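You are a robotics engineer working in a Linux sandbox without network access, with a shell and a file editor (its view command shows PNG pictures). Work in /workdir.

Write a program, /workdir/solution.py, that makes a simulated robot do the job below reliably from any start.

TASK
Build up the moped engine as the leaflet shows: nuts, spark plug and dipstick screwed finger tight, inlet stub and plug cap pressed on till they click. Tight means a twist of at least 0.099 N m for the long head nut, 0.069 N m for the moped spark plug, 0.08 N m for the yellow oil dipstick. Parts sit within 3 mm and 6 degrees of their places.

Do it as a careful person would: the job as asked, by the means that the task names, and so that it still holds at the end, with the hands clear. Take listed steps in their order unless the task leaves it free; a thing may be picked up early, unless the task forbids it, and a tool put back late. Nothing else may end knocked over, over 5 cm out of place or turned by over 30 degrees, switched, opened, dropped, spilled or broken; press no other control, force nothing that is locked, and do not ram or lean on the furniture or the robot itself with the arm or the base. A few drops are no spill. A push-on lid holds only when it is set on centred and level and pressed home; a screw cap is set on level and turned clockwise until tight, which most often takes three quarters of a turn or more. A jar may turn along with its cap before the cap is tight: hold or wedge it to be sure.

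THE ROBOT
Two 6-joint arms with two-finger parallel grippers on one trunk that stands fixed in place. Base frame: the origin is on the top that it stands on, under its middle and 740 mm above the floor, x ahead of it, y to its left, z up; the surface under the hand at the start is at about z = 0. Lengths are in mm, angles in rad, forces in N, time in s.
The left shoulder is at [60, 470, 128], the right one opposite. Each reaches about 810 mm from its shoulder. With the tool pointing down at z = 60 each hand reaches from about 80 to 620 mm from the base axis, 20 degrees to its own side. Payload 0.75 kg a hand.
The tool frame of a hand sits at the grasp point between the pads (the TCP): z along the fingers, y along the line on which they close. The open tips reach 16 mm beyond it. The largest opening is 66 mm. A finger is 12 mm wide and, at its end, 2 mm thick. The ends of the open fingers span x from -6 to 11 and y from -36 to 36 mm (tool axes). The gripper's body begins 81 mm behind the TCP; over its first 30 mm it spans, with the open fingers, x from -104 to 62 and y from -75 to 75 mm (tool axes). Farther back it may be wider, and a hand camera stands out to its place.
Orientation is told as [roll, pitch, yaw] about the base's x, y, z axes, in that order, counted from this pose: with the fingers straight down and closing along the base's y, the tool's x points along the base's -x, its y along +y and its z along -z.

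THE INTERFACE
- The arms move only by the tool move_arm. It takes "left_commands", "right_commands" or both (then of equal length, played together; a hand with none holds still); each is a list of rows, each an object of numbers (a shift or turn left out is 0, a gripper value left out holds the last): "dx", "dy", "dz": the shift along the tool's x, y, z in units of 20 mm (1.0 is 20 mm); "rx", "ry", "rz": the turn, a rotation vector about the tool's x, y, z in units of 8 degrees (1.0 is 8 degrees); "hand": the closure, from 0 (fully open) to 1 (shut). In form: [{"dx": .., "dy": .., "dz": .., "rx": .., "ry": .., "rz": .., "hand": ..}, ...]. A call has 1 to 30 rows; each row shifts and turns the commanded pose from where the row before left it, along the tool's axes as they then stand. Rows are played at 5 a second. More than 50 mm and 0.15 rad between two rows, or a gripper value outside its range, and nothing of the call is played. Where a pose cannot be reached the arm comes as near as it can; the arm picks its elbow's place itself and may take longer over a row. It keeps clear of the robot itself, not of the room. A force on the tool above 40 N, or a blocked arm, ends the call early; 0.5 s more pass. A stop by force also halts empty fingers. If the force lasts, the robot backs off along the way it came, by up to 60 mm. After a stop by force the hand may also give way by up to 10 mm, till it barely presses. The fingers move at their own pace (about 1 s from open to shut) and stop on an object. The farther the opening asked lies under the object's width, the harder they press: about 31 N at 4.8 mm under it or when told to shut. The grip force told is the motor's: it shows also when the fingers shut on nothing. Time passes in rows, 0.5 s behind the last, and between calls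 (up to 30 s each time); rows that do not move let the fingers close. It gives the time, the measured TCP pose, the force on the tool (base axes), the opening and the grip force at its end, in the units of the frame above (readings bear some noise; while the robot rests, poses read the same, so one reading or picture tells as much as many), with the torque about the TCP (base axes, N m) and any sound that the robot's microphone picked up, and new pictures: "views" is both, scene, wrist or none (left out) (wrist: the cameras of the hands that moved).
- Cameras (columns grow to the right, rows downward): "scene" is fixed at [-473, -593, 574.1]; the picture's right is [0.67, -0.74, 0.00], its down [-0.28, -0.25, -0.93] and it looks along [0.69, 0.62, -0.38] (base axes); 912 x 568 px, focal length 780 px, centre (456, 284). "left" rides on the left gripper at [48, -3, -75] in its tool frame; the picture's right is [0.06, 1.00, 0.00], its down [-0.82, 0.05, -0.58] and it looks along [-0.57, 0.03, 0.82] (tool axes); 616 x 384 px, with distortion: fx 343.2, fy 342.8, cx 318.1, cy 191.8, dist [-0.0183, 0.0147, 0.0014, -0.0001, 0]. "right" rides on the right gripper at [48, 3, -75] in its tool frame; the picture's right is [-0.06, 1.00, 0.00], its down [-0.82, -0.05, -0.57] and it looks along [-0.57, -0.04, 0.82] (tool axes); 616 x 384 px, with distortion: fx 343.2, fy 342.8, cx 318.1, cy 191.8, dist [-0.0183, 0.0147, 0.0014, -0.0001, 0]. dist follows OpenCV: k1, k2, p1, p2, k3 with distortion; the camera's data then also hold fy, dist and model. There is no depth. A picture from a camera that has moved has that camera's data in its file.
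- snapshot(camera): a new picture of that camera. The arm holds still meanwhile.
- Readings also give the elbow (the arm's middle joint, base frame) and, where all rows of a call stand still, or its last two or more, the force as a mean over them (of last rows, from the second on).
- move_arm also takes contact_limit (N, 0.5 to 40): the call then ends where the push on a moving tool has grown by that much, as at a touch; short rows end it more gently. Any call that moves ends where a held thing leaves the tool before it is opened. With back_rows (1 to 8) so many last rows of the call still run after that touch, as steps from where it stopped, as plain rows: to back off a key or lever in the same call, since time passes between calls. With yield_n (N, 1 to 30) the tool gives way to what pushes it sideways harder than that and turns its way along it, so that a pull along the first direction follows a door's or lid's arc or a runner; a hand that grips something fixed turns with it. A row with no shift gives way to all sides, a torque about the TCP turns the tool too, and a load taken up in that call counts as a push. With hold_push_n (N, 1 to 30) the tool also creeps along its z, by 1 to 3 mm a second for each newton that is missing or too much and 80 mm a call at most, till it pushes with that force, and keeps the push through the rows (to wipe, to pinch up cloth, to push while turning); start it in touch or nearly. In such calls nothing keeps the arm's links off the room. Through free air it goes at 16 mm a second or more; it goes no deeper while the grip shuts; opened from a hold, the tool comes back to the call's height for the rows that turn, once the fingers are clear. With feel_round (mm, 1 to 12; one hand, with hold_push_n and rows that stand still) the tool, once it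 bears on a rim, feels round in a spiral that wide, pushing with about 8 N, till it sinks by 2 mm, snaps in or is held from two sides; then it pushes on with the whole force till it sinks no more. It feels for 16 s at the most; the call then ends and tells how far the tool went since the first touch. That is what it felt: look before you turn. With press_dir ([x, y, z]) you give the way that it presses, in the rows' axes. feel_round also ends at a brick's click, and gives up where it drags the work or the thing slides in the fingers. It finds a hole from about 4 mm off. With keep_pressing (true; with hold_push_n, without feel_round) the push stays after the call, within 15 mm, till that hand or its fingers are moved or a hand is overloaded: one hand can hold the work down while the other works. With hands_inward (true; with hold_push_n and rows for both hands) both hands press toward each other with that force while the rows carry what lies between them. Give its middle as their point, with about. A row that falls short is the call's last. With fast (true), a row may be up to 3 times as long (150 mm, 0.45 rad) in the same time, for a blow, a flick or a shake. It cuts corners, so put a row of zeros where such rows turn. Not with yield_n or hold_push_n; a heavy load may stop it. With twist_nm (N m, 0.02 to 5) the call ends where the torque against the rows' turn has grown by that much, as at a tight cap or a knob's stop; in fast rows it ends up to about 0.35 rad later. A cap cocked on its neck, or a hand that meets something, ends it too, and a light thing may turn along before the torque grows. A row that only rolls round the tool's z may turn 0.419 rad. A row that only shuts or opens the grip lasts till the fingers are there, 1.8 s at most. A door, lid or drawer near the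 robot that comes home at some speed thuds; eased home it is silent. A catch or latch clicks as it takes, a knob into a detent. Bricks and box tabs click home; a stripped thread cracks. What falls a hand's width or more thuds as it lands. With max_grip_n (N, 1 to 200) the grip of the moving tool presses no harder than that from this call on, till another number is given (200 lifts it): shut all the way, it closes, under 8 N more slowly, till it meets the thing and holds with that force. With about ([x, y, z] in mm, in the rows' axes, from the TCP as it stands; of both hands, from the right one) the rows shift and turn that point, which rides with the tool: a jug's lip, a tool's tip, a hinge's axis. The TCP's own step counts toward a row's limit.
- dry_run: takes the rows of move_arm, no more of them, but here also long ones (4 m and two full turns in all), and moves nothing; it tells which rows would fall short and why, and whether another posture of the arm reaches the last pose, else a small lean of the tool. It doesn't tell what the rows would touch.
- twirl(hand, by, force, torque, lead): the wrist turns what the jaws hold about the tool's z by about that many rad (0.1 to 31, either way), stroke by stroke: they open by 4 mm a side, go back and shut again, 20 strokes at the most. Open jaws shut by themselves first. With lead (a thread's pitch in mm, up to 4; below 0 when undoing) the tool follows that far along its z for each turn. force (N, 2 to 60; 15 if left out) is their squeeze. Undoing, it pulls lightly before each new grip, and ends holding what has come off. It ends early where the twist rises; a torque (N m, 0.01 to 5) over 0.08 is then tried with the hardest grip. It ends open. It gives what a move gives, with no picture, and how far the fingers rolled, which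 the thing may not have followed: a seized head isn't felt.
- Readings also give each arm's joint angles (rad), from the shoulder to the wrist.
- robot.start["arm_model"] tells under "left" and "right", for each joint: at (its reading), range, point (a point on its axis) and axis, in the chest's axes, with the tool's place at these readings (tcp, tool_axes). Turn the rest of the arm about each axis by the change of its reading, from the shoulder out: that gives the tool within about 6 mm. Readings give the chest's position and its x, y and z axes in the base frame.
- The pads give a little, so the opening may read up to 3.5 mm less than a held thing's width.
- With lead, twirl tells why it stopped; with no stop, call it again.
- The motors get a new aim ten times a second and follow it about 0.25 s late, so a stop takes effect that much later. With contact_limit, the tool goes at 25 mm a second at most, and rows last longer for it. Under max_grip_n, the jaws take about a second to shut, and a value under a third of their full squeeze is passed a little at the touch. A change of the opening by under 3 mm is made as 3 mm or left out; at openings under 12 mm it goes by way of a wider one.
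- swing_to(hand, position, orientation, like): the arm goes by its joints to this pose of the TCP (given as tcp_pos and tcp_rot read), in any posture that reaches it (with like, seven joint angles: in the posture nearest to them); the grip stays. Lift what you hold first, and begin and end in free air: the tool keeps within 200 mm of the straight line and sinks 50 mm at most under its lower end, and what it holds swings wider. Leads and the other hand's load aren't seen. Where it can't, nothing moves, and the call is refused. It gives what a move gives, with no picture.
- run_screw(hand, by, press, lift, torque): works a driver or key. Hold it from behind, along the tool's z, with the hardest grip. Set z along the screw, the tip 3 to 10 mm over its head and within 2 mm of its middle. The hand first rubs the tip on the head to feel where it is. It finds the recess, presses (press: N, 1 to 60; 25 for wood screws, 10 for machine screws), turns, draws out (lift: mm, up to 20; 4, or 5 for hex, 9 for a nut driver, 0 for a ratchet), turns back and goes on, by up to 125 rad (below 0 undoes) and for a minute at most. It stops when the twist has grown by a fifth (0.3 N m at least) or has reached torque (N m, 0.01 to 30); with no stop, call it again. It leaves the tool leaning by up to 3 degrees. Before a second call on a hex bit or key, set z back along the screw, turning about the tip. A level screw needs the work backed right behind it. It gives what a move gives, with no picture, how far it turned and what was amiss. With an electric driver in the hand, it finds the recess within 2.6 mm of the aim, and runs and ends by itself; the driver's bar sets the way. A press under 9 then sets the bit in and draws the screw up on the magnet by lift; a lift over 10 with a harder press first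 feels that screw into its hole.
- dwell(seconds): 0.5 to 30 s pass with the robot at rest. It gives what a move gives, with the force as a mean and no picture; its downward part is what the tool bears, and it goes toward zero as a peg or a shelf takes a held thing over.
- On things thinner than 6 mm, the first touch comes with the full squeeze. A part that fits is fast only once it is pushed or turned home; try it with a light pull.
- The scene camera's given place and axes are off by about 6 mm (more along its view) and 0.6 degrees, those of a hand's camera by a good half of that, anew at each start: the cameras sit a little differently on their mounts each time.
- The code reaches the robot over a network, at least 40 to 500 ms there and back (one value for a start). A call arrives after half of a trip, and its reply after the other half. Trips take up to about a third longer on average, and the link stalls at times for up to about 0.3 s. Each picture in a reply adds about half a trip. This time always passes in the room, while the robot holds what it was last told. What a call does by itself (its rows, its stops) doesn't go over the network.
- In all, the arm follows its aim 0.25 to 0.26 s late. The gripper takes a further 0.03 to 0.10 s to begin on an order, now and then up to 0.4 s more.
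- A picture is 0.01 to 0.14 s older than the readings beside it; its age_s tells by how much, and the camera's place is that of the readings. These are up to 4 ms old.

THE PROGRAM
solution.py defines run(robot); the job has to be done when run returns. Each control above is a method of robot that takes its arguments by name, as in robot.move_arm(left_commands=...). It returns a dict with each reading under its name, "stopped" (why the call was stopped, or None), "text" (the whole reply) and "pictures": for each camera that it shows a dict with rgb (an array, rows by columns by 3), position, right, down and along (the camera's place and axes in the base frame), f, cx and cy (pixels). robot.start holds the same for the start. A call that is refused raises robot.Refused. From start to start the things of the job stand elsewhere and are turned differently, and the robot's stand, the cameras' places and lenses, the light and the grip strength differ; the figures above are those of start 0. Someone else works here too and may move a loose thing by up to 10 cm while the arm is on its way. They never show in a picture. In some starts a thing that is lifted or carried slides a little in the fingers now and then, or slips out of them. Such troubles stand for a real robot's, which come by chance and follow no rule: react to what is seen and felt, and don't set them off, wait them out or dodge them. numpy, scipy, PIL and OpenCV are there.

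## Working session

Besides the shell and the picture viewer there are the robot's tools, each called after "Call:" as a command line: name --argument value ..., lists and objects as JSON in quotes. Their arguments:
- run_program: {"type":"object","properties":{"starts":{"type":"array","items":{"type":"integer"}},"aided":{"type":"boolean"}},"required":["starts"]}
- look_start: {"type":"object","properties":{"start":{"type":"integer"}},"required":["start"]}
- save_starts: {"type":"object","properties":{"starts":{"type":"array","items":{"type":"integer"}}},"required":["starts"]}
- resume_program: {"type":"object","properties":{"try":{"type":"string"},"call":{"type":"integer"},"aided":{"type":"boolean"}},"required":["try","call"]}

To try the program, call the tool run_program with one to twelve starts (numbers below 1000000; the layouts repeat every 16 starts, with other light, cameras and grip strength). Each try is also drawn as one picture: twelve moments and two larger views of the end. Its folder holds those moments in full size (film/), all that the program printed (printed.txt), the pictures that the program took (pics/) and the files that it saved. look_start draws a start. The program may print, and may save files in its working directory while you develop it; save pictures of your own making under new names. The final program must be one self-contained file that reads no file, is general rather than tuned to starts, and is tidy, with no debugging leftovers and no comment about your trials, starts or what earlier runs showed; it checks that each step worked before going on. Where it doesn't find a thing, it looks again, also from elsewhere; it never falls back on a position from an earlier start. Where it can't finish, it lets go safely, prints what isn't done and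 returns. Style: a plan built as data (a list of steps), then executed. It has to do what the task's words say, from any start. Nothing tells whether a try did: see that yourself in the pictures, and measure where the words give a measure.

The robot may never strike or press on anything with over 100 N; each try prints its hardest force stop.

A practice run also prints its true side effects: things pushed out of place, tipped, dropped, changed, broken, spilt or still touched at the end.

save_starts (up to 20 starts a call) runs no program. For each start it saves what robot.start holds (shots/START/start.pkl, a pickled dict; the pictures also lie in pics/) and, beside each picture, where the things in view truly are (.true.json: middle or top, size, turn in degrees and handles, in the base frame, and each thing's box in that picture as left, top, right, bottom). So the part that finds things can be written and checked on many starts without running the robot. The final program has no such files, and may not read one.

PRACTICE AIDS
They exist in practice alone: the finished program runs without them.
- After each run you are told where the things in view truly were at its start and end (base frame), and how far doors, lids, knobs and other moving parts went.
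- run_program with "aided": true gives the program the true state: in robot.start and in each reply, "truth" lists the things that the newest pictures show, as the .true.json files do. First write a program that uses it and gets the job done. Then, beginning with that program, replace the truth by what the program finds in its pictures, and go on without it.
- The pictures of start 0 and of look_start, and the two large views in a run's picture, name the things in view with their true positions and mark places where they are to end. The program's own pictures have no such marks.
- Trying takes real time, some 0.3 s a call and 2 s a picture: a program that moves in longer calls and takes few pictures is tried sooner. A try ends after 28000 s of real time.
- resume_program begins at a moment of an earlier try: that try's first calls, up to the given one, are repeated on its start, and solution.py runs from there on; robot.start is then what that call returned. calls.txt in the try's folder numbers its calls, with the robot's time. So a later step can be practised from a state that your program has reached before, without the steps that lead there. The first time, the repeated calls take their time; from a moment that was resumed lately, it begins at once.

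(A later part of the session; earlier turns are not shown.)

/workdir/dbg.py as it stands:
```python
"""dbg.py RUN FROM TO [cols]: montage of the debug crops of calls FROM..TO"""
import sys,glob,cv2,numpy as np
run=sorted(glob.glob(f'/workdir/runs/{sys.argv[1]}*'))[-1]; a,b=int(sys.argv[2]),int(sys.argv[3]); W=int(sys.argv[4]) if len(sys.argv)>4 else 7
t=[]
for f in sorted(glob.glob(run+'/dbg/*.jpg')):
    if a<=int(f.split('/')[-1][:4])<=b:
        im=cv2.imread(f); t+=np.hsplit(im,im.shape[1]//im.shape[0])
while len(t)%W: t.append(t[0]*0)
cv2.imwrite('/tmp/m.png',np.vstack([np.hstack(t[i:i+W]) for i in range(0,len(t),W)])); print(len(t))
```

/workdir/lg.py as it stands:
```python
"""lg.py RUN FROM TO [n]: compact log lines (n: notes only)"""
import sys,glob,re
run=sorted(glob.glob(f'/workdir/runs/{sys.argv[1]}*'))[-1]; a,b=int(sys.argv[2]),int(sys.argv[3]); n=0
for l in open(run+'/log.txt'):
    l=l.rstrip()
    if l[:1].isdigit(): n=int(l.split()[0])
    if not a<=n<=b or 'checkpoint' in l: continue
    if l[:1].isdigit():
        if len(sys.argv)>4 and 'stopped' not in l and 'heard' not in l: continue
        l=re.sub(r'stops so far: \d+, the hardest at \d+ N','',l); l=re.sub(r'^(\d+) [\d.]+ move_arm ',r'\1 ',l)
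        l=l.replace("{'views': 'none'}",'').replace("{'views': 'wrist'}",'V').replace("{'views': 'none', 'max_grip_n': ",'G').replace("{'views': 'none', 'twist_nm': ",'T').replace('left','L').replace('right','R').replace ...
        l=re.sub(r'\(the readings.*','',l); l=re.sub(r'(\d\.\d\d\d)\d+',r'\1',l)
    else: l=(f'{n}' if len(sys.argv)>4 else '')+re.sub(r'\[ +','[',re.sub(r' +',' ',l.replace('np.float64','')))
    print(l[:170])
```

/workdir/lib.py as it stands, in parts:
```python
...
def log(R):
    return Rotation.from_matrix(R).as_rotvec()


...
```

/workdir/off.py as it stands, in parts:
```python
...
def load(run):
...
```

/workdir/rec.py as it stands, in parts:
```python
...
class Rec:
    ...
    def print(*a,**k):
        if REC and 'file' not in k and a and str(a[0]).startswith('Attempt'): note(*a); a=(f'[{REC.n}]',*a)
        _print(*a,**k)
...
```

View /tmp/m.png

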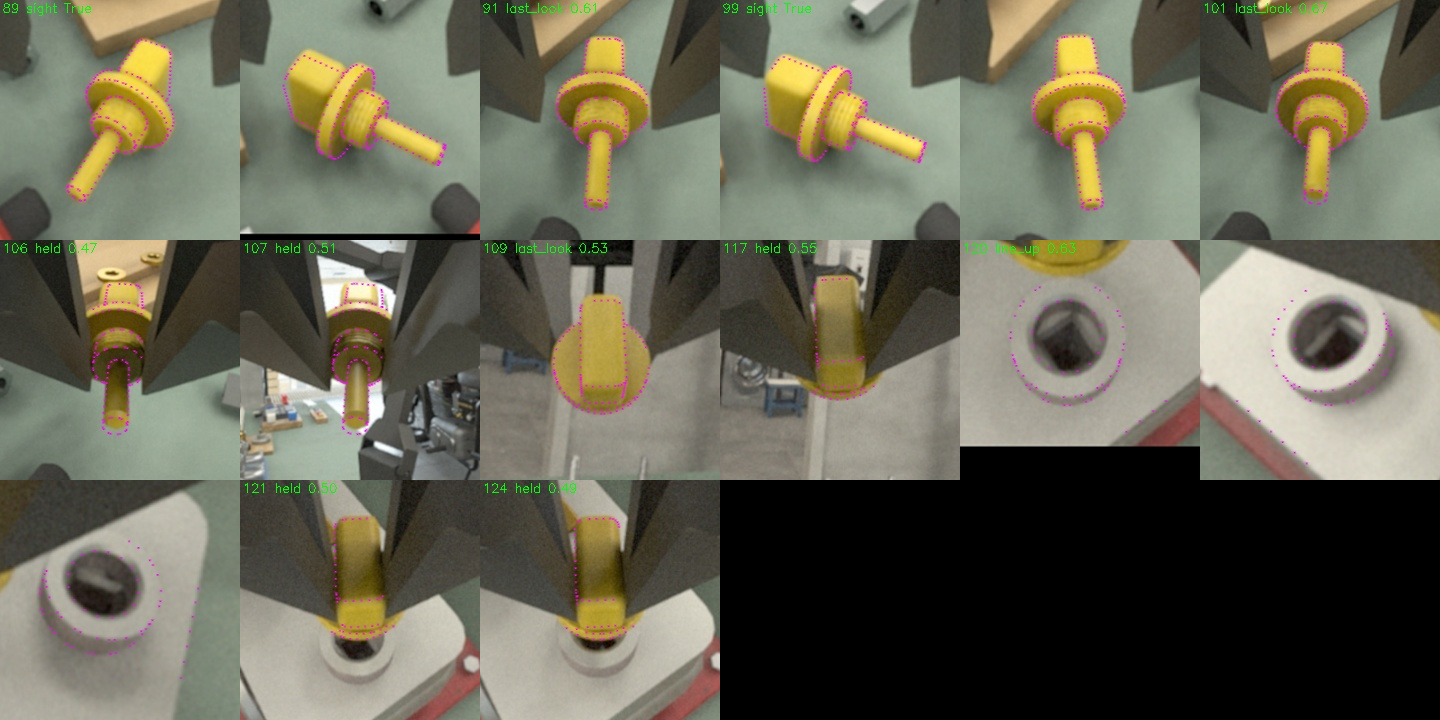

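```bash
cd /workdir; python3 lg.py 029_start4 81 191 n; python3 lg.py 029_start4 138 158 | grep -v '#'; python3 dbg.py 029_start4 81 191 8
```

```text
83 # sight dipstick 2 51.62978354511309 True [309. -98. 14.] -> [309.6 -98.2 13.7] axis [-0.81 -0.59 -0. ]
83 # pick dipstick [310. -98. 14.] ((-10.8), 'right', 'z', 12, 'd', 5.5, 'open', 18, 'tilt', 19) 0.4s
85 # fit last_look moved [0.4 0. 0.4] [-0. 0.5 -0.4] q0.64 n750
89 # held moved [0.4 -0.5 -0.9] [-0.5 -0. 0.1] off plan [0.8 -0.5 -1.3] [-0.5 0. 0.1] q0.56
93 # pick dipstick [139. 37. 14.] ((-4.2), 'left', 'z', 20, 'd', 7, 'open', 26, 'tilt', 12) 0.1s
96 # sight dipstick 2 51.62978354511309 True [139. 37. 14.] -> [138.5 35.4 13.6] axis [-0.42 -0.91 0. ]
96 # pick dipstick [138. 35. 14.] ((-4.2), 'left', 'z', 20, 'd', 7, 'open', 26, 'tilt', 12) 0.1s
98 # fit last_look moved [0. -0.6 0.1] [-0.4 -0.7 0.1] q0.60 n706
103 # bring TROUBLE the fingers missed the dipstick
103 # Attempt 1: the fingers missed the dipstick.
103 # pick dipstick [138. 35. 14.] ((-4.2), 'left', 'z', 20, 'd', 7, 'open', 26, 'tilt', 12) 0.1s
105 # sight dipstick 2 51.62978354511309 True [138. 35. 14.] -> [138.1 34.7 13.5] axis [-0.42 -0.91 0.04]
105 # pick dipstick [138. 35. 14.] ((-4.2), 'left', 'z', 20, 'd', 7, 'open', 26, 'tilt', 12) 0.1s
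107 # fit last_look moved [0.1 -0. 0.6] [-0.1 -0.5 0.1] q0.67 n692
112 # bring TROUBLE the fingers missed the dipstick
112 # Attempt 2: the fingers missed the dipstick.
112 # pick dipstick [138. 35. 14.] ((-4.2), 'left', 'z', 20, 'd', 7, 'open', 26, 'tilt', 12) 0.1s
114 # sight dipstick 2 51.62978354511309 True [138. 35. 14.] -> [137.5 33.7 13.6] axis [-0.42 -0.91 0.02]
114 # pick dipstick [138. 34. 14.] ((-4.2), 'left', 'z', 20, 'd', 7, 'open', 26, 'tilt', 12) 0.1s
116 # fit last_look moved [0.3 0.4 0.5] [-0.3 0.2 -0.2] q0.67 n699
121 # held moved [-4.3 -1. 1.7] [0.4 -4.8 -1. ] off plan [-1.8 -1. 4.4] [0.4 -4.2 -1. ] q0.40
122 # held moved [0. -0.1 -0.1] [0.2 0.2 -0.3] off plan [-1.8 -1.1 4.3] [0.6 -4.1 -1.3] q0.39
124 # fit last_look moved [0.5 -0.2 -0.1] [-0.1 -0.3 0.4] q0.22 n556
124 # bring TROUBLE the dipstick is not where it was
124 # Attempt 3: the dipstick is not where it was.
125 # held moved [0. 0.2 0.2] [-0.3 -0.1 0.2] off plan [-1.8 -0.9 4.5] [0.3 -4.2 -1.1] q0.40
127 # fit last_look moved [0.4 0.1 -0.5] [0.7 -0.5 0.3] q0.30 n576
135 # held moved [0.2 -0.6 -0.2] [0.1 0. -1.1] off plan [0.4 -0.6 -0.4] [0.1 0.1 -1.1] q0.56
138 # fit line_up moved [0.2 -2. 0.4] [0. 0.1 0.1] q0.66 n1386
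139 # held moved [-0. 0.2 0.1] [0.1 0.2 1.3] off plan [0.3 -0.4 -0.2] [0.2 0.3 0.2] q0.59
142 # held moved [0. 0. 0.] [0. -0. 0.1] off plan [0.3 -0.3 -0.2] [0.2 0.2 0.3] q0.58
142 # entered [1.3 0.5 -7. ]
148 R 8  [267.8 -51.0 139.5] [0.6 0.3 2.4] [-0.06 -0.05 0.02] 33.8 0.1 stopped in row 8 (R hand): the force on the tool passed its limit at 56 N 
149 # Attempt 4: the right arm was stopped in row 8 (right hand): the force on the tool passed its limit at 56 N (the readings are from after the stop); the commanded pos
157 R 30  [281.4 -27.7 141.4] [-0.9 -2.0 -1.3] [0.03 -0.06 0.04] 0.0 25.6 stopped in row 21 (R hand): the held thing L the tool; the commanded pose is now the measured on
158 # Attempt 5: the dipstick slipped out of the fingers.
159 # pick dipstick [284. -22. 110.] None 0.0s
168 # sight dipstick 6 161.6297835451131 True [284. -22. 110.] -> [294.2 -40.6 116.3] axis [0.08 0.1 -0.99]
171 # sight dipstick 3 51.62978354511309 True [294. -41. 116.] -> [293.9 -40.8 117.6] axis [0.12 0.09 -0.99]
171 # pick dipstick [294. -41. 118.] ((-4.2), 'left', 'z', 20, 'd', 5.5, 'open', 26, 'tilt', 13) 0.2s
174 # fit last_look moved [0.6 0.8 0.1] [-0.1 -0. -0.1] q0.26 n649
174 # bring TROUBLE the dipstick is not where it was
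174 # Attempt 6: the dipstick is not where it was.
174 # pick dipstick [294. -41. 118.] ((-4.2), 'left', 'z', 20, 'd', 5.5, 'open', 26, 'tilt', 13) 0.2s
176 # sight dipstick 2 51.62978354511309 False [294. -41. 118.] -> [293.9 -40.8 117.6] axis [0.12 0.09 -0.99]
184 # sight dipstick 6 161.6297835451131 True [294. -41. 118.] -> [293.4 -40.9 116.5] axis [0.19 0.12 -0.97]
187 # sight dipstick 3 51.62978354511309 True [293. -41. 116.] -> [294.6 -40.5 117.6] axis [0.01 0.06 -1. ]
187 # pick dipstick [295. -41. 118.] ((-4.1), 'left', 'z', 20, 'd', 5.5, 'open', 26, 'tilt', 12) 0.2s
191 # fit last_look moved [0.3 0.8 -0. ] [-0.7 -0.2 0.2] q0.29 n652
191 # bring TROUBLE the dipstick is not where it was
191 # Attempt 7: the dipstick is not where it was.
191 # carry_out TROUBLE the dipstick could not be mounted
138 R 26 V [265.7 -11.6 167.8] [2.4 6.3 1.2] [-0.03 0.0 0.04] 10.9 32.9
139 R 8 V [293.7 -42.6 163.3] [2.6 5.5 0.9] [-0.02 0.06 -0.04] 10.9 33.2
140 R 3  [294.8 -44.0 160.6] [-0.3 1.7 -0.2] [0.0 -0.09 -0.07] 10.9 32.9
141 R 2  [294.2 -45.0 160.7] [2.1 3.6 0.4] [0.03 -0.05 -0.02] 10.9 32.3
142 R 4 V [294.1 -43.7 149.4] [1.6 1.5 0.3] [0.02 -0.02 -0.02] 10.9 32.9
143 R 5  [295.0 -44.3 136.2] [0.4 0.0 0.7] [-0.08 0.0 -0.05] 10.9 33.3
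144 R 5  [294.9 -44.6 136.4] [-3.3 -5.1 -0.2] [0.09 0.05 0.02] 10.9 33.0
145 R 8 T0.064} [293.7 -43.3 136.6] [-1.8 -1.2 1.6] [-0.04 0.1 0.05] 10.9 33.0
146 R 2  [293.9 -43.3 136.7] [-0.4 -0.2 0.5] [-0.07 0.06 -0.06] 10.9 33.2
147 R 2 G200} [293.9 -43.0 138.2] [-1.5 -3.1 -1.2] [0.05 -0.05 -0.03] 33.8 0.1
148 R 8  [267.8 -51.0 139.5] [0.6 0.3 2.4] [-0.06 -0.05 0.02] 33.8 0.1 stopped in row 8 (R hand): the force on the tool passed its limit at 56 N 
149 423.6 swing_to R 0 {'hand': 'R'} [268.0 -50.9 141.3] [-1.6 -3.9 -1.1] [0.0 0.03 -0.01] 33.8 0.2  
150 R 4  [269.9 -49.1 175.3] [-2.7 -3.6 -2.1] [0.03 0.01 0.03] 33.8 0.1  
151 R 2 G200} [269.8 -48.4 176.3] [-2.5 -4.1 -2.0] [0.01 -0.01 -0.05] 22.7 0.1  
152 R 6  [293.7 -43.2 170.7] [-0.4 0.1 0.8] [-0.05 0.02 -0.04] 22.7 0.1  
153 R 4  [294.5 -42.2 153.1] [-0.3 -0.4 0.2] [0.01 -0.07 -0.04] 22.7 0.0  
154 R 2  [293.5 -43.5 151.6] [-0.7 -0.7 0.8] [0.02 -0.05 -0.03] 22.7 0.0  
155 R 3  [294.8 -41.7 139.3] [1.5 0.5 2.0] [0.03 0.04 0.03] 22.7 0.1  
156 R 2 G200} [294.9 -41.7 138.4] [1.1 1.3 5.9] [-0.07 0.01 0.04] 10.9 33.5  
157 R 30  [281.4 -27.7 141.4] [-0.9 -2.0 -1.3] [0.03 -0.06 0.04] 0.0 25.6 stopped in row 21 (R hand): the held thing L the tool; the commanded pose is now the measured on
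158 439.3 swing_to R 0 {'hand': 'R'} [281.4 -27.5 141.5] [-0.7 -0.8 -1.0] [0.01 0.06 0.03] 0.0 26.0  
40
```

View /tmp/m.png

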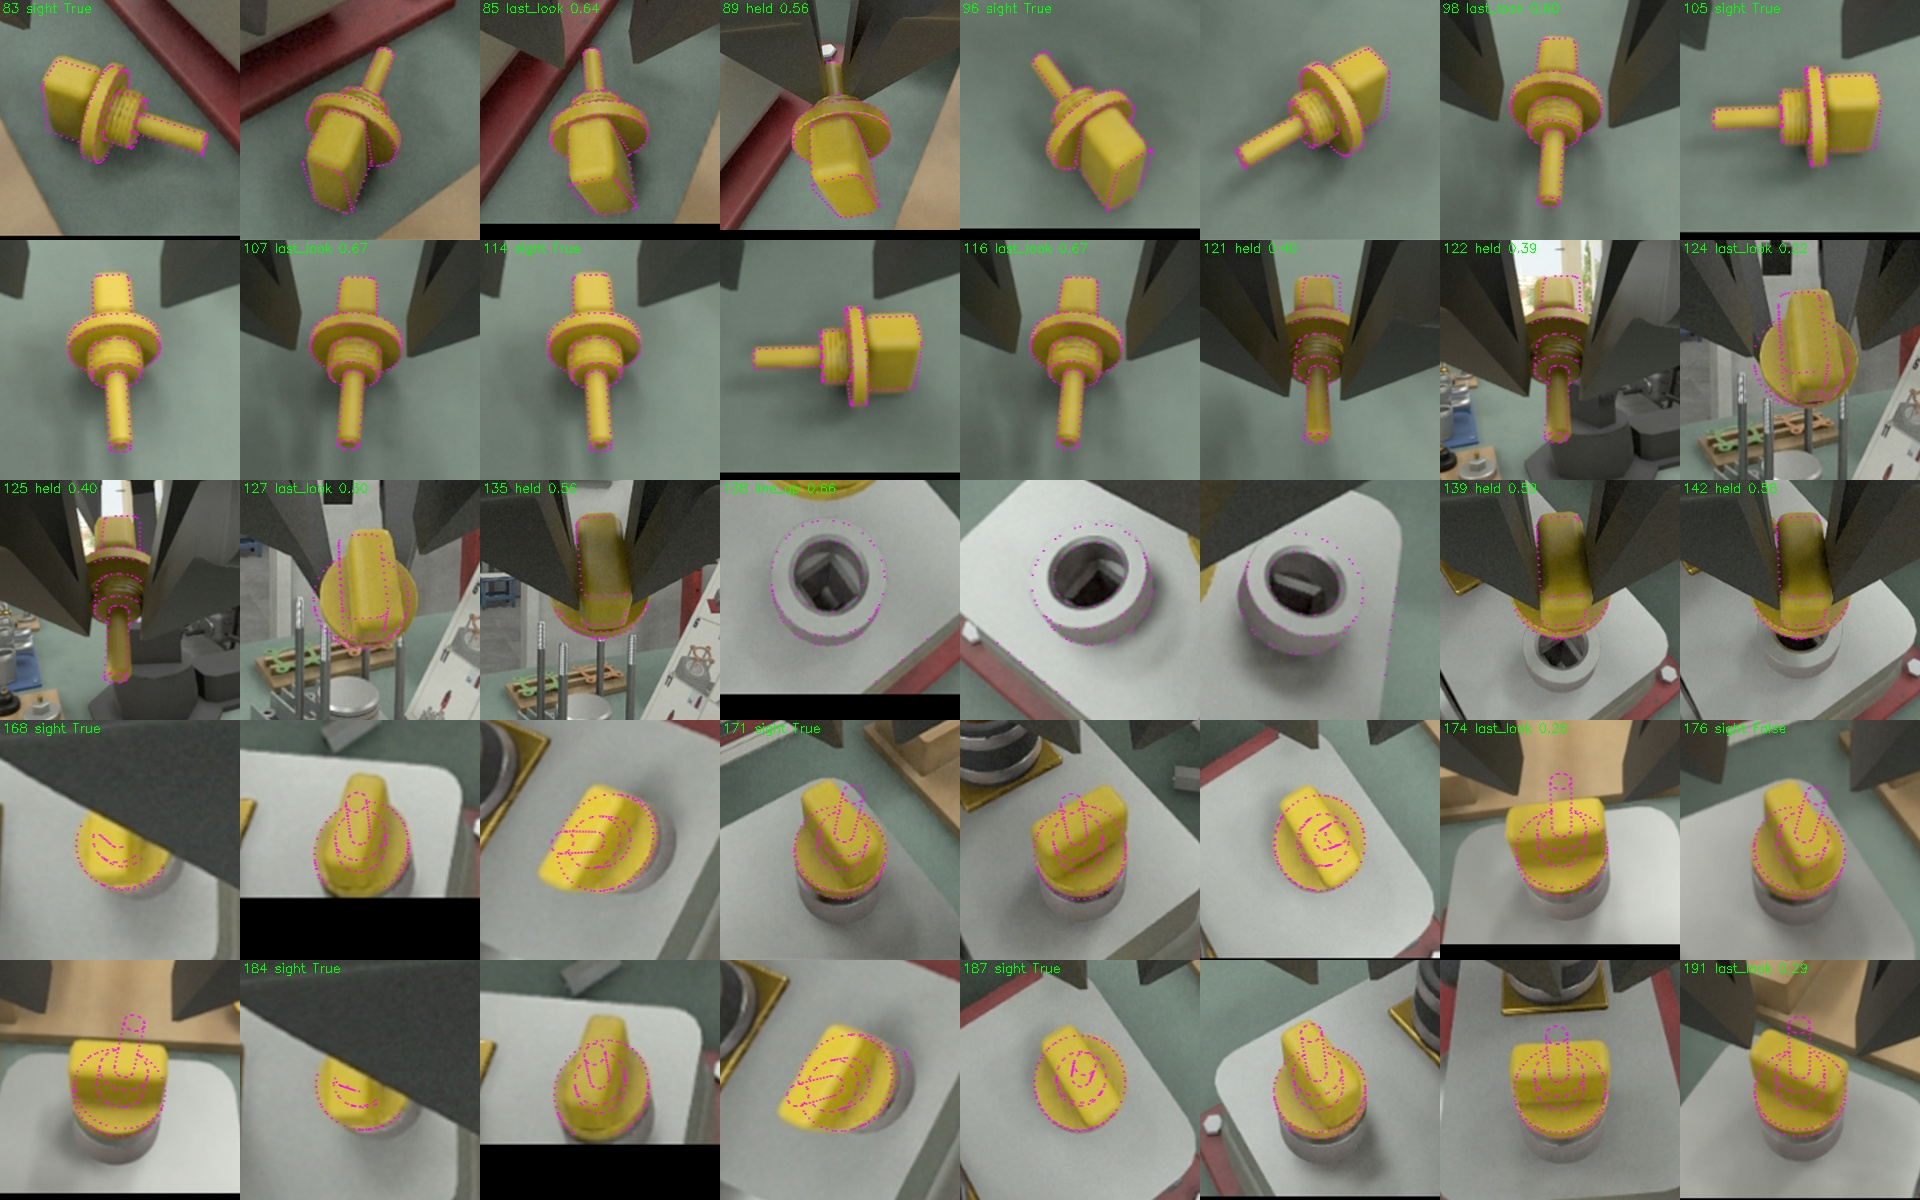

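```bash
cd /workdir; python3 - <<'E'
import pickle
for run,ns in (('029_start4',range(143,151)),('029_start1',range(121,127))):
    f=open(f'runs/{run}/log.pkl','rb')
    while True:
        try: n,name,kw,r=pickle.load(f)
        except EOFError: break
        if n in ns: print(n,r['right_joint angles'],r['right_tcp_pos'],r['right_tcp_rot'],len(kw.get('right_commands',())),kw.get('right_commands',[{}])[0].get('rz'))
s=pickle.load(open('shots/0/start.pkl','rb'))
print([(j['range']) for j in s['arm_model']['right']['joints']] if 'joints' in s['arm_model']['right'] else s['arm_model']['right'])
E
python3 lg.py 029_start6 80 237 n | grep -v "held moved" ; python3 dbg.py 029_start6 159 201 8
```

```text
143 [1.028, 0.471, 0.0, 1.21, 0.091, 1.47, -0.08] [295.0, -44.3, 136.2] [0.091, 0.001, 1.097] 5 -0.005389014581324434
144 [1.03, 0.471, 0.0, 1.208, 0.089, 1.473, -0.08] [294.9, -44.6, 136.4] [0.089, 0.004, 1.1] 5 0.005000684826154047
145 [1.035, 0.471, 0.0, 1.208, 0.087, 1.468, 2.836] [293.7, -43.3, 136.6] [-0.086, 0.019, -1.812] 8 2.6208654321799263
146 [1.035, 0.471, 0.0, 1.208, 0.086, 1.468, 2.841] [293.9, -43.3, 136.7] [-0.084, 0.019, -1.817] 2 -0.1408024266257485
147 [1.035, 0.471, 0.0, 1.204, 0.086, 1.473, 2.84] [293.9, -43.0, 138.2] [-0.084, 0.019, -1.815] 2 0.0
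148 [1.066, 0.457, 0.0, 1.225, 0.105, 1.545, 0.04] [267.8, -51.0, 139.5] [0.101, 0.091, 1.023] 8 -2.812499999997187
149 [1.066, 0.457, 0.0, 1.22, 0.105, 1.55, 0.047] [268.0, -50.9, 141.3] [0.1, 0.089, 1.016] 0 None
150 [1.066, 0.456, 0.0, 1.107, 0.101, 1.656, 0.051] [269.9, -49.1, 175.3] [0.096, 0.082, 1.023] 4 0.019489450786055025
121 [0.949, 0.588, 0.0, 1.035, 0.204, 1.642, 1.248] [312.9, -47.1, 134.6] [-0.054, 0.232, -0.302] 5 0.09168455938133233
122 [0.949, 0.588, 0.0, 1.038, 0.199, 1.644, 2.843] [313.1, -48.9, 133.7] [-0.228, -0.066, -1.884] 4 2.865981376827344
123 [0.949, 0.588, 0.0, 1.038, 0.197, 1.644, 2.847] [313.2, -48.8, 133.6] [-0.227, -0.066, -1.888] 2 -0.044363178123125076
124 [0.949, 0.588, 0.0, 1.042, 0.199, 1.635, 2.847] [313.8, -47.8, 133.2] [-0.225, -0.059, -1.888] 2 0.0
125 [0.986, 0.567, 0.0, 1.065, 0.218, 1.716, -0.077] [283.9, -54.4, 139.8] [0.237, 0.185, 1.092] 8 -2.812499999997187
126 [0.986, 0.567, 0.0, 1.065, 0.218, 1.721, -0.075] [283.7, -54.9, 139.8] [0.237, 0.19, 1.091] 0 None
{'at': [1.05872, 0.39584, 0.0, 0.74054, 0.00105, 2.02668, 1.05121], 'range': [[-3.05433, 3.05433], [-1.81514, 1.22173], [0.0, 0.0], [0.03491, 3.10669], [-3.05433, 3.05433], [-1.8326, 2.19911], [-3.05433, 3.05433]], 'point': [[60.0, -470.0, -48.0], [60.0, -470.0, 0.0], [60.0, -470.0, 0.0], [143.6, -321.3, 253.9], [232.5, -163.1, 338.0], [277.0, -84.0, 380.1], [275.8, -85.9, 275.4]], 'axis': [[0.0, 0.0, 1.0], [-0.8717, 0.49, 0.0], [0.0, 0.0, 0.0], [-0.8717, 0.49, 0.0], [0.4445, 0.7908, 0.4208], [-0.8719, 0.4896, 0.001], [-0.0114, -0.0183, -0.9998]], 'slides': [False, False, False, False, False, False, False], 'tcp': [274.8, -87.7, 180.4], 'tool_axes': [[-0.9999, -0.007, 0.0107], [-0.0072, 0.9998, -0.0182], [-0.0106, -0.0183, -0.9998]]}
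89 # sits True [0.9 -1.1 1.1] False
89 # Attempt 1: the inlet stub is not fast.
103 L 5  [296.1 20.0 126.0] [-2.7 2.8 18.7] [0.05 -0.01 0.0] 35.0 23.6  heard: snap
109 # sits True [0.3 -0.2 0.1] False
109 # pick dipstick [337. -349. 26.] ((-10.4), 'right', 'z', 41, 'd', 9, 'open', 23, 'tilt', 13) 0.2s
112 # sight dipstick 2 51.62978354511309 True [337. -349. 26.] -> [336.7 -349.3 25.6] axis [-0.06 -1. 0.02]
112 # pick dipstick [337. -349. 26.] ((-10.3), 'right', 'z', 41, 'd', 9, 'open', 19, 'tilt', 12) 0.1s
114 # fit last_look moved [0. 0.4 0.2] [0.2 -0.1 -0.9] q0.68 n524
125 # pick dipstick [151. 37. 14.] ((-4.1), 'left', 'z', 20, 'd', 7, 'open', 26, 'tilt', 12) 0.1s
128 # sight dipstick 2 51.62978354511309 False [151. 37. 14.] -> [151. 37.3 13.7] axis [-0.06 -1. 0. ]
135 # sight dipstick 6 161.6297835451131 True [151. 37. 14.] -> [191.9 115.4 15.8] axis [-0.37 -0.93 0.05]
140 # sight dipstick 3 51.62978354511309 True [192. 115. 16.] -> [191.9 115.9 13.6] axis [-0.35 -0.94 0. ]
140 # pick dipstick [192. 116. 14.] ((-5.8), 'left', 'z', 20, 'd', 5.5, 'open', 26, 'tilt', 19) 0.3s
142 # fit last_look moved [-0.3 -0.1 0.3] [0.3 -0.4 -0.1] q0.60 n689
148 # bring TROUBLE the fingers missed the dipstick
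148 # Attempt 1: the fingers missed the dipstick.
148 # pick dipstick [192. 116. 14.] ((-5.8), 'left', 'z', 20, 'd', 5.5, 'open', 26, 'tilt', 19) 0.5s
150 # sight dipstick 2 51.62978354511309 True [192. 116. 14.] -> [191.2 114. 13.6] axis [-0.39 -0.92 0.02]
150 # pick dipstick [191. 114. 14.] ((-5.8), 'left', 'z', 20, 'd', 5.5, 'open', 26, 'tilt', 19) 0.3s
152 # fit last_look moved [0.4 0.1 0.5] [0.5 -0.1 0.6] q0.62 n698
158 # bring TROUBLE the fingers missed the dipstick
158 # Attempt 2: the fingers missed the dipstick.
158 # pick dipstick [192. 114. 14.] ((-5.8), 'left', 'z', 20, 'd', 5.5, 'open', 26, 'tilt', 19) 0.3s
160 # sight dipstick 2 51.62978354511309 True [192. 114. 14.] -> [188. 113.8 13.6] axis [-0.31 -0.95 0.03]
160 # pick dipstick [188. 114. 14.] ((-5.7), 'left', 'z', 20, 'd', 5.5, 'open', 26, 'tilt', 19) 0.3s
162 # fit last_look moved [0.3 -0.1 0.4] [0.5 -0.6 -0.1] q0.62 n700
170 # fit last_look moved [0.6 -1.4 0.2] [0.3 -0.5 1.7] q0.41 n585
182 # fit line_up moved [-0.1 -0.4 0.1] [0. 0. -0.1] q0.62 n1217
188 # enter TROUBLE the dipstick does not go in
188 # Attempt 3: the dipstick does not go in.
193 # fit line_up moved [-0. -0.6 0.1] [-0. 0. 0.] q0.59 n1232
201 # enter TROUBLE the dipstick does not go in
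201 # Attempt 4: the dipstick does not go in.
206 # fit line_up moved [0.1 -0.7 -0.1] [-0. 0. -0.] q0.58 n1170
213 # enter TROUBLE the dipstick does not go in
213 # Attempt 5: the dipstick does not go in.
218 # fit line_up moved [0. -0.5 -0.4] [-0. 0. 0.] q0.59 n1199
225 # enter TROUBLE the dipstick does not go in
225 # Attempt 6: the dipstick does not go in.
230 # fit line_up moved [0. -0.5 -0.4] [-0. 0. -0.1] q0.62 n1201
237 # enter TROUBLE the dipstick does not go in
237 # Attempt 7: the dipstick does not go in.
237 # carry_out TROUBLE the dipstick could not be mounted
24
```

View /tmp/m.png

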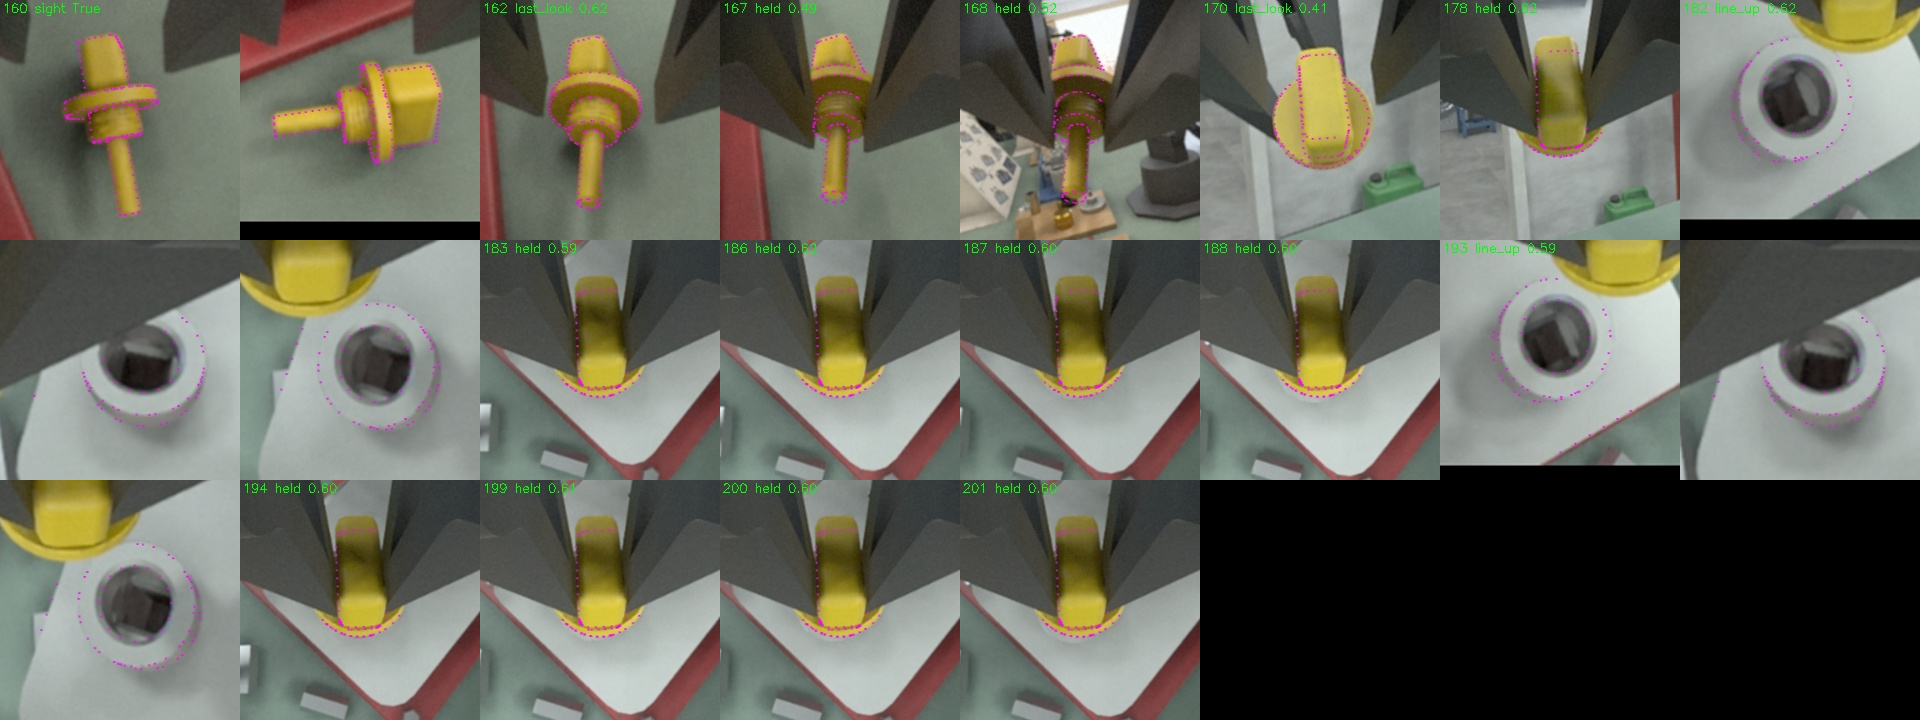

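```bash
cd /workdir; ls runs/029_start1/film | tail -5; ls runs/029_start1/pics | tail -4; python3 lg.py 029_start6 76 89; python3 lg.py 029_start5 50 60;  python3 lg.py 029_start5 88 101; python3 dbg.py 029_start5 50 101 8; cat exp/e10.py
```

```text
07_200s.png
08_238s.png
09_283s.png
10_337s.png
11_391s.png
149_right.json
149_right.png
150_right.json
150_right.png
76 R 4 V [300.3 16.3 140.8] [3.0 6.3 4.0] [-0.04 0.0 0.08] 34.5 9.1
 # held moved [0.1 0. -0.2] [0.1 0.8 -0.2] off plan [2.2 -0.9 -0.4] [-0.3 6.2 0.5] q0.57
 # entered [-0.3 -0.9 -4.8]
77 R 4  [300.7 16.0 140.3] [-2.5 -4.4 11.8] [0.65 0.12 -0.06] 34.5 9.1
78 R 2 G200} [300.7 16.0 140.3] [0.1 -0.2 14.2] [0.33 0.33 -0.08] 34.0 24.1
79 R 6  [300.4 16.2 140.5] [-4.6 -10.8 12.1] [1.36 -0.6 -0.04] 34.0 24.3
80 R 6  [300.0 16.3 140.3] [-5.8 -11.8 22.7] [1.8 -1.06 0.06] 34.0 23.9
81 R 6  [299.8 16.4 140.6] [-6.0 -15.4 19.7] [1.67 -1.04 0.09] 34.0 23.6
82 R 6  [299.9 16.6 140.3] [-2.1 -9.8 35.6] [1.96 -1.44 0.4] 34.0 24.0
83 R 7  [299.4 17.6 140.4] [-5.5 -16.5 28.2] [1.69 -1.26 0.25] 34.0 24.2
84 R 3  [298.5 16.2 141.1] [-1.9 -4.1 -1.9] [0.05 0.02 0.01] 34.0 23.5
85 R 2 G200} [299.2 16.4 141.3] [0.7 1.1 0.3] [-0.03 0.03 0.02] 46.0 0.1
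86 R 4  [298.2 17.8 173.2] [-2.8 -6.0 -2.0] [0.04 -0.02 -0.03] 46.0 0.1
87 R 15  [265.6 -400.2 290.9] [0.4 0.8 -1.8] [-0.03 -0.05 -0.06] 46.0 0.2
88 L 18 V [279.8 15.8 188.9] [0.2 0.0 1.2] [0.07 -0.03 0.01] 66.0 0.1
89 L 14 V [297.3 38.1 180.4] [3.1 -4.1 1.5] [0.02 0.06 -0.03] 66.0 0.0
 # sits True [0.9 -1.1 1.1] False
 # Attempt 1: the inlet stub is not fast.
50 L 2 G200} [113.0 -34.1 49.2] [-0.1 -0.6 5.6] [0.06 -0.04 0.04] 25.2 30.8
51 L 4 V [112.6 -32.4 75.4] [-0.3 -0.4 -3.0] [-0.06 -0.01 0.02] 25.2 31.1
 # held moved [0.3 -0.6 -0. ] [0.2 0.5 -0.4] off plan [0.5 -0.6 -1.3] [0.2 0.4 -0.4] q0.53
52 L 17 V [330.0 51.7 154.1] [0.8 -1.9 0.8] [0.03 0.06 0.02] 25.2 30.9
53 L 17 V [291.4 24.4 170.4] [-2.3 4.9 -2.4] [-0.08 -0.01 0.04] 25.2 30.8
54 L 10 V [314.8 31.6 154.6] [2.7 -2.7 1.1] [0.01 0.06 -0.05] 25.2 31.0
 # fit line_up moved [-0. -0.2 -0.9] [-0. -0. 0.2] q0.64 n432
55 L 4 V [291.3 65.8 143.1] [2.9 -4.3 0.1] [0.05 0.03 -0.03] 25.2 30.8
 # held moved [-0.3 0.4 3.2] [-0.4 -1. -0.7] off plan [0.3 -0.2 1.9] [-0.1 -0.6 -1.1] q0.52
56 L 3  [291.5 68.0 146.7] [2.3 -3.2 -0.9] [-0.03 -0.02 0.0] 25.2 31.5
57 L 2  [291.2 67.1 146.9] [2.6 -4.8 -0.3] [0.05 0.03 -0.02] 25.2 30.3
58 L 4 V [291.2 65.5 139.7] [1.4 -1.9 10.0] [0.71 0.32 -0.03] 25.2 31.3
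 # held moved [-0. 0. -0.] [0.1 -0. -0. ] off plan [0.3 -0.2 1.9] [-0.1 -0.7 -1.1] q0.54
59 L 10 V [291.2 65.4 140.4] [3.1 -4.2 4.3] [0.4 0.23 -0.04] 25.2 31.0
 # held moved [0. 0. 0.] [-0. 0. 0.] off plan [0.3 -0.2 1.9] [-0.1 -0.6 -1.1] q0.54
60 L 10 V [291.4 64.7 140.8] [2.1 -6.0 4.1] [0.48 0.3 -0.01] 25.2 30.8
 # held moved [0. -0. -0.] [-0.1 0. -0. ] off plan [0.3 -0.2 1.9] [-0.2 -0.6 -1.1] q0.53
 # enter TROUBLE the reed block does not go in
 # Attempt 1: the reed block does not go in.
88 L 8 V [293.5 63.2 157.8] [-0.3 -0.4 1.4] [0.01 -0.02 0.04] 30.4 4.3
 # held moved [-0.2 0.2 0.1] [-0.1 -1.2 -0.1] off plan [-5.7 -0.4 3.8] [-0.1 -18.9 0.2] q0.56
89 L 3  [293.9 63.4 155.1] [-1.1 2.4 -0.8] [-0.08 0.01 -0.01] 30.4 5.2
90 L 4 V [293.9 64.5 143.5] [1.0 2.4 3.8] [-0.08 -0.01 0.0] 35.0 11.5
 # held moved [0.4 -0.6 -0.4] [0.1 1.2 0.1] off plan [-5.3 -1. 3.4] [0.1 -17.7 0.2] q0.33
 # entered [0.2 1.7 -6.5]
91 L 4  [296.2 65.4 137.8] [0.7 -2.1 3.4] [0.06 0.02 -0.01] 35.0 7.6
92 L 2 G200} [296.2 65.4 137.8] [-0.3 1.4 0.5] [-0.05 -0.02 -0.01] 34.3 29.2
93 L 5  [296.6 65.9 136.7] [1.0 5.3 12.2] [0.11 -0.16 0.06] 34.3 28.8
94 L 6  [297.1 66.3 135.3] [2.5 7.2 17.7] [0.17 -0.01 -0.01] 33.9 28.6
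95 L 6  [294.8 63.2 129.9] [3.8 3.9 20.1] [0.21 -0.17 0.02] 33.9 27.6
96 L 6  [294.3 61.8 127.8] [7.3 0.8 16.4] [0.25 -0.28 -0.03] 33.9 27.8
97 L 2  [294.5 61.9 127.8] [2.2 -3.6 2.8] [0.06 0.08 -0.01] 33.9 28.6
98 L 2 G200} [295.0 61.7 127.4] [1.7 -2.4 1.1] [0.04 0.04 -0.03] 45.8 0.0
99 L 4  [292.8 55.0 157.6] [-2.2 6.0 -1.5] [-0.03 -0.06 0.05] 45.8 0.0
100 L 6 V [289.3 51.7 194.0] [2.9 -5.2 0.9] [0.04 0.02 0.02] 45.8 0.1
101 L 27 V [271.2 71.0 194.8] [1.1 -3.8 1.5] [0.1 -0.07 -0.04] 45.8 0.1
 # sits False [-1.7 1.4 12.2] True
 # Attempt 1: the inlet stub does not sit on its seat.
 # pick inlet stub [292. 72. 126.] None 0.0s
32
def run(robot):
    b,resumed=begin(robot,Bench)
    L,R=b.arms['left'],b.arms['right']; part=L.load
    b.travel(L,tool_at((200,-20,130),-60*DEG),look=True); own=L.view; V=[]
    c=part.middle; R.set_fingers(66)
    for yaw,pitch in ((90,-30),(50,-25),(120,-25),(80,-42)):
        T=tool_at(c,yaw*DEG,pitch*DEG)@pose(-(R.mount[:3,3]+unit((-0.65,0,1))*215))
        try: b.travel(R,T,look=True); V.append(R.view)
        except Trouble as e: print(e)
    dump((part.T,L.tool,own,V),'plug.pkl')
    b.retire(L)
    cap=[t for t in b.things if t.kind is CAP][0]; V=b.inspect(R,cap,count=5); dump((cap.T,V),'cap.pkl')
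```

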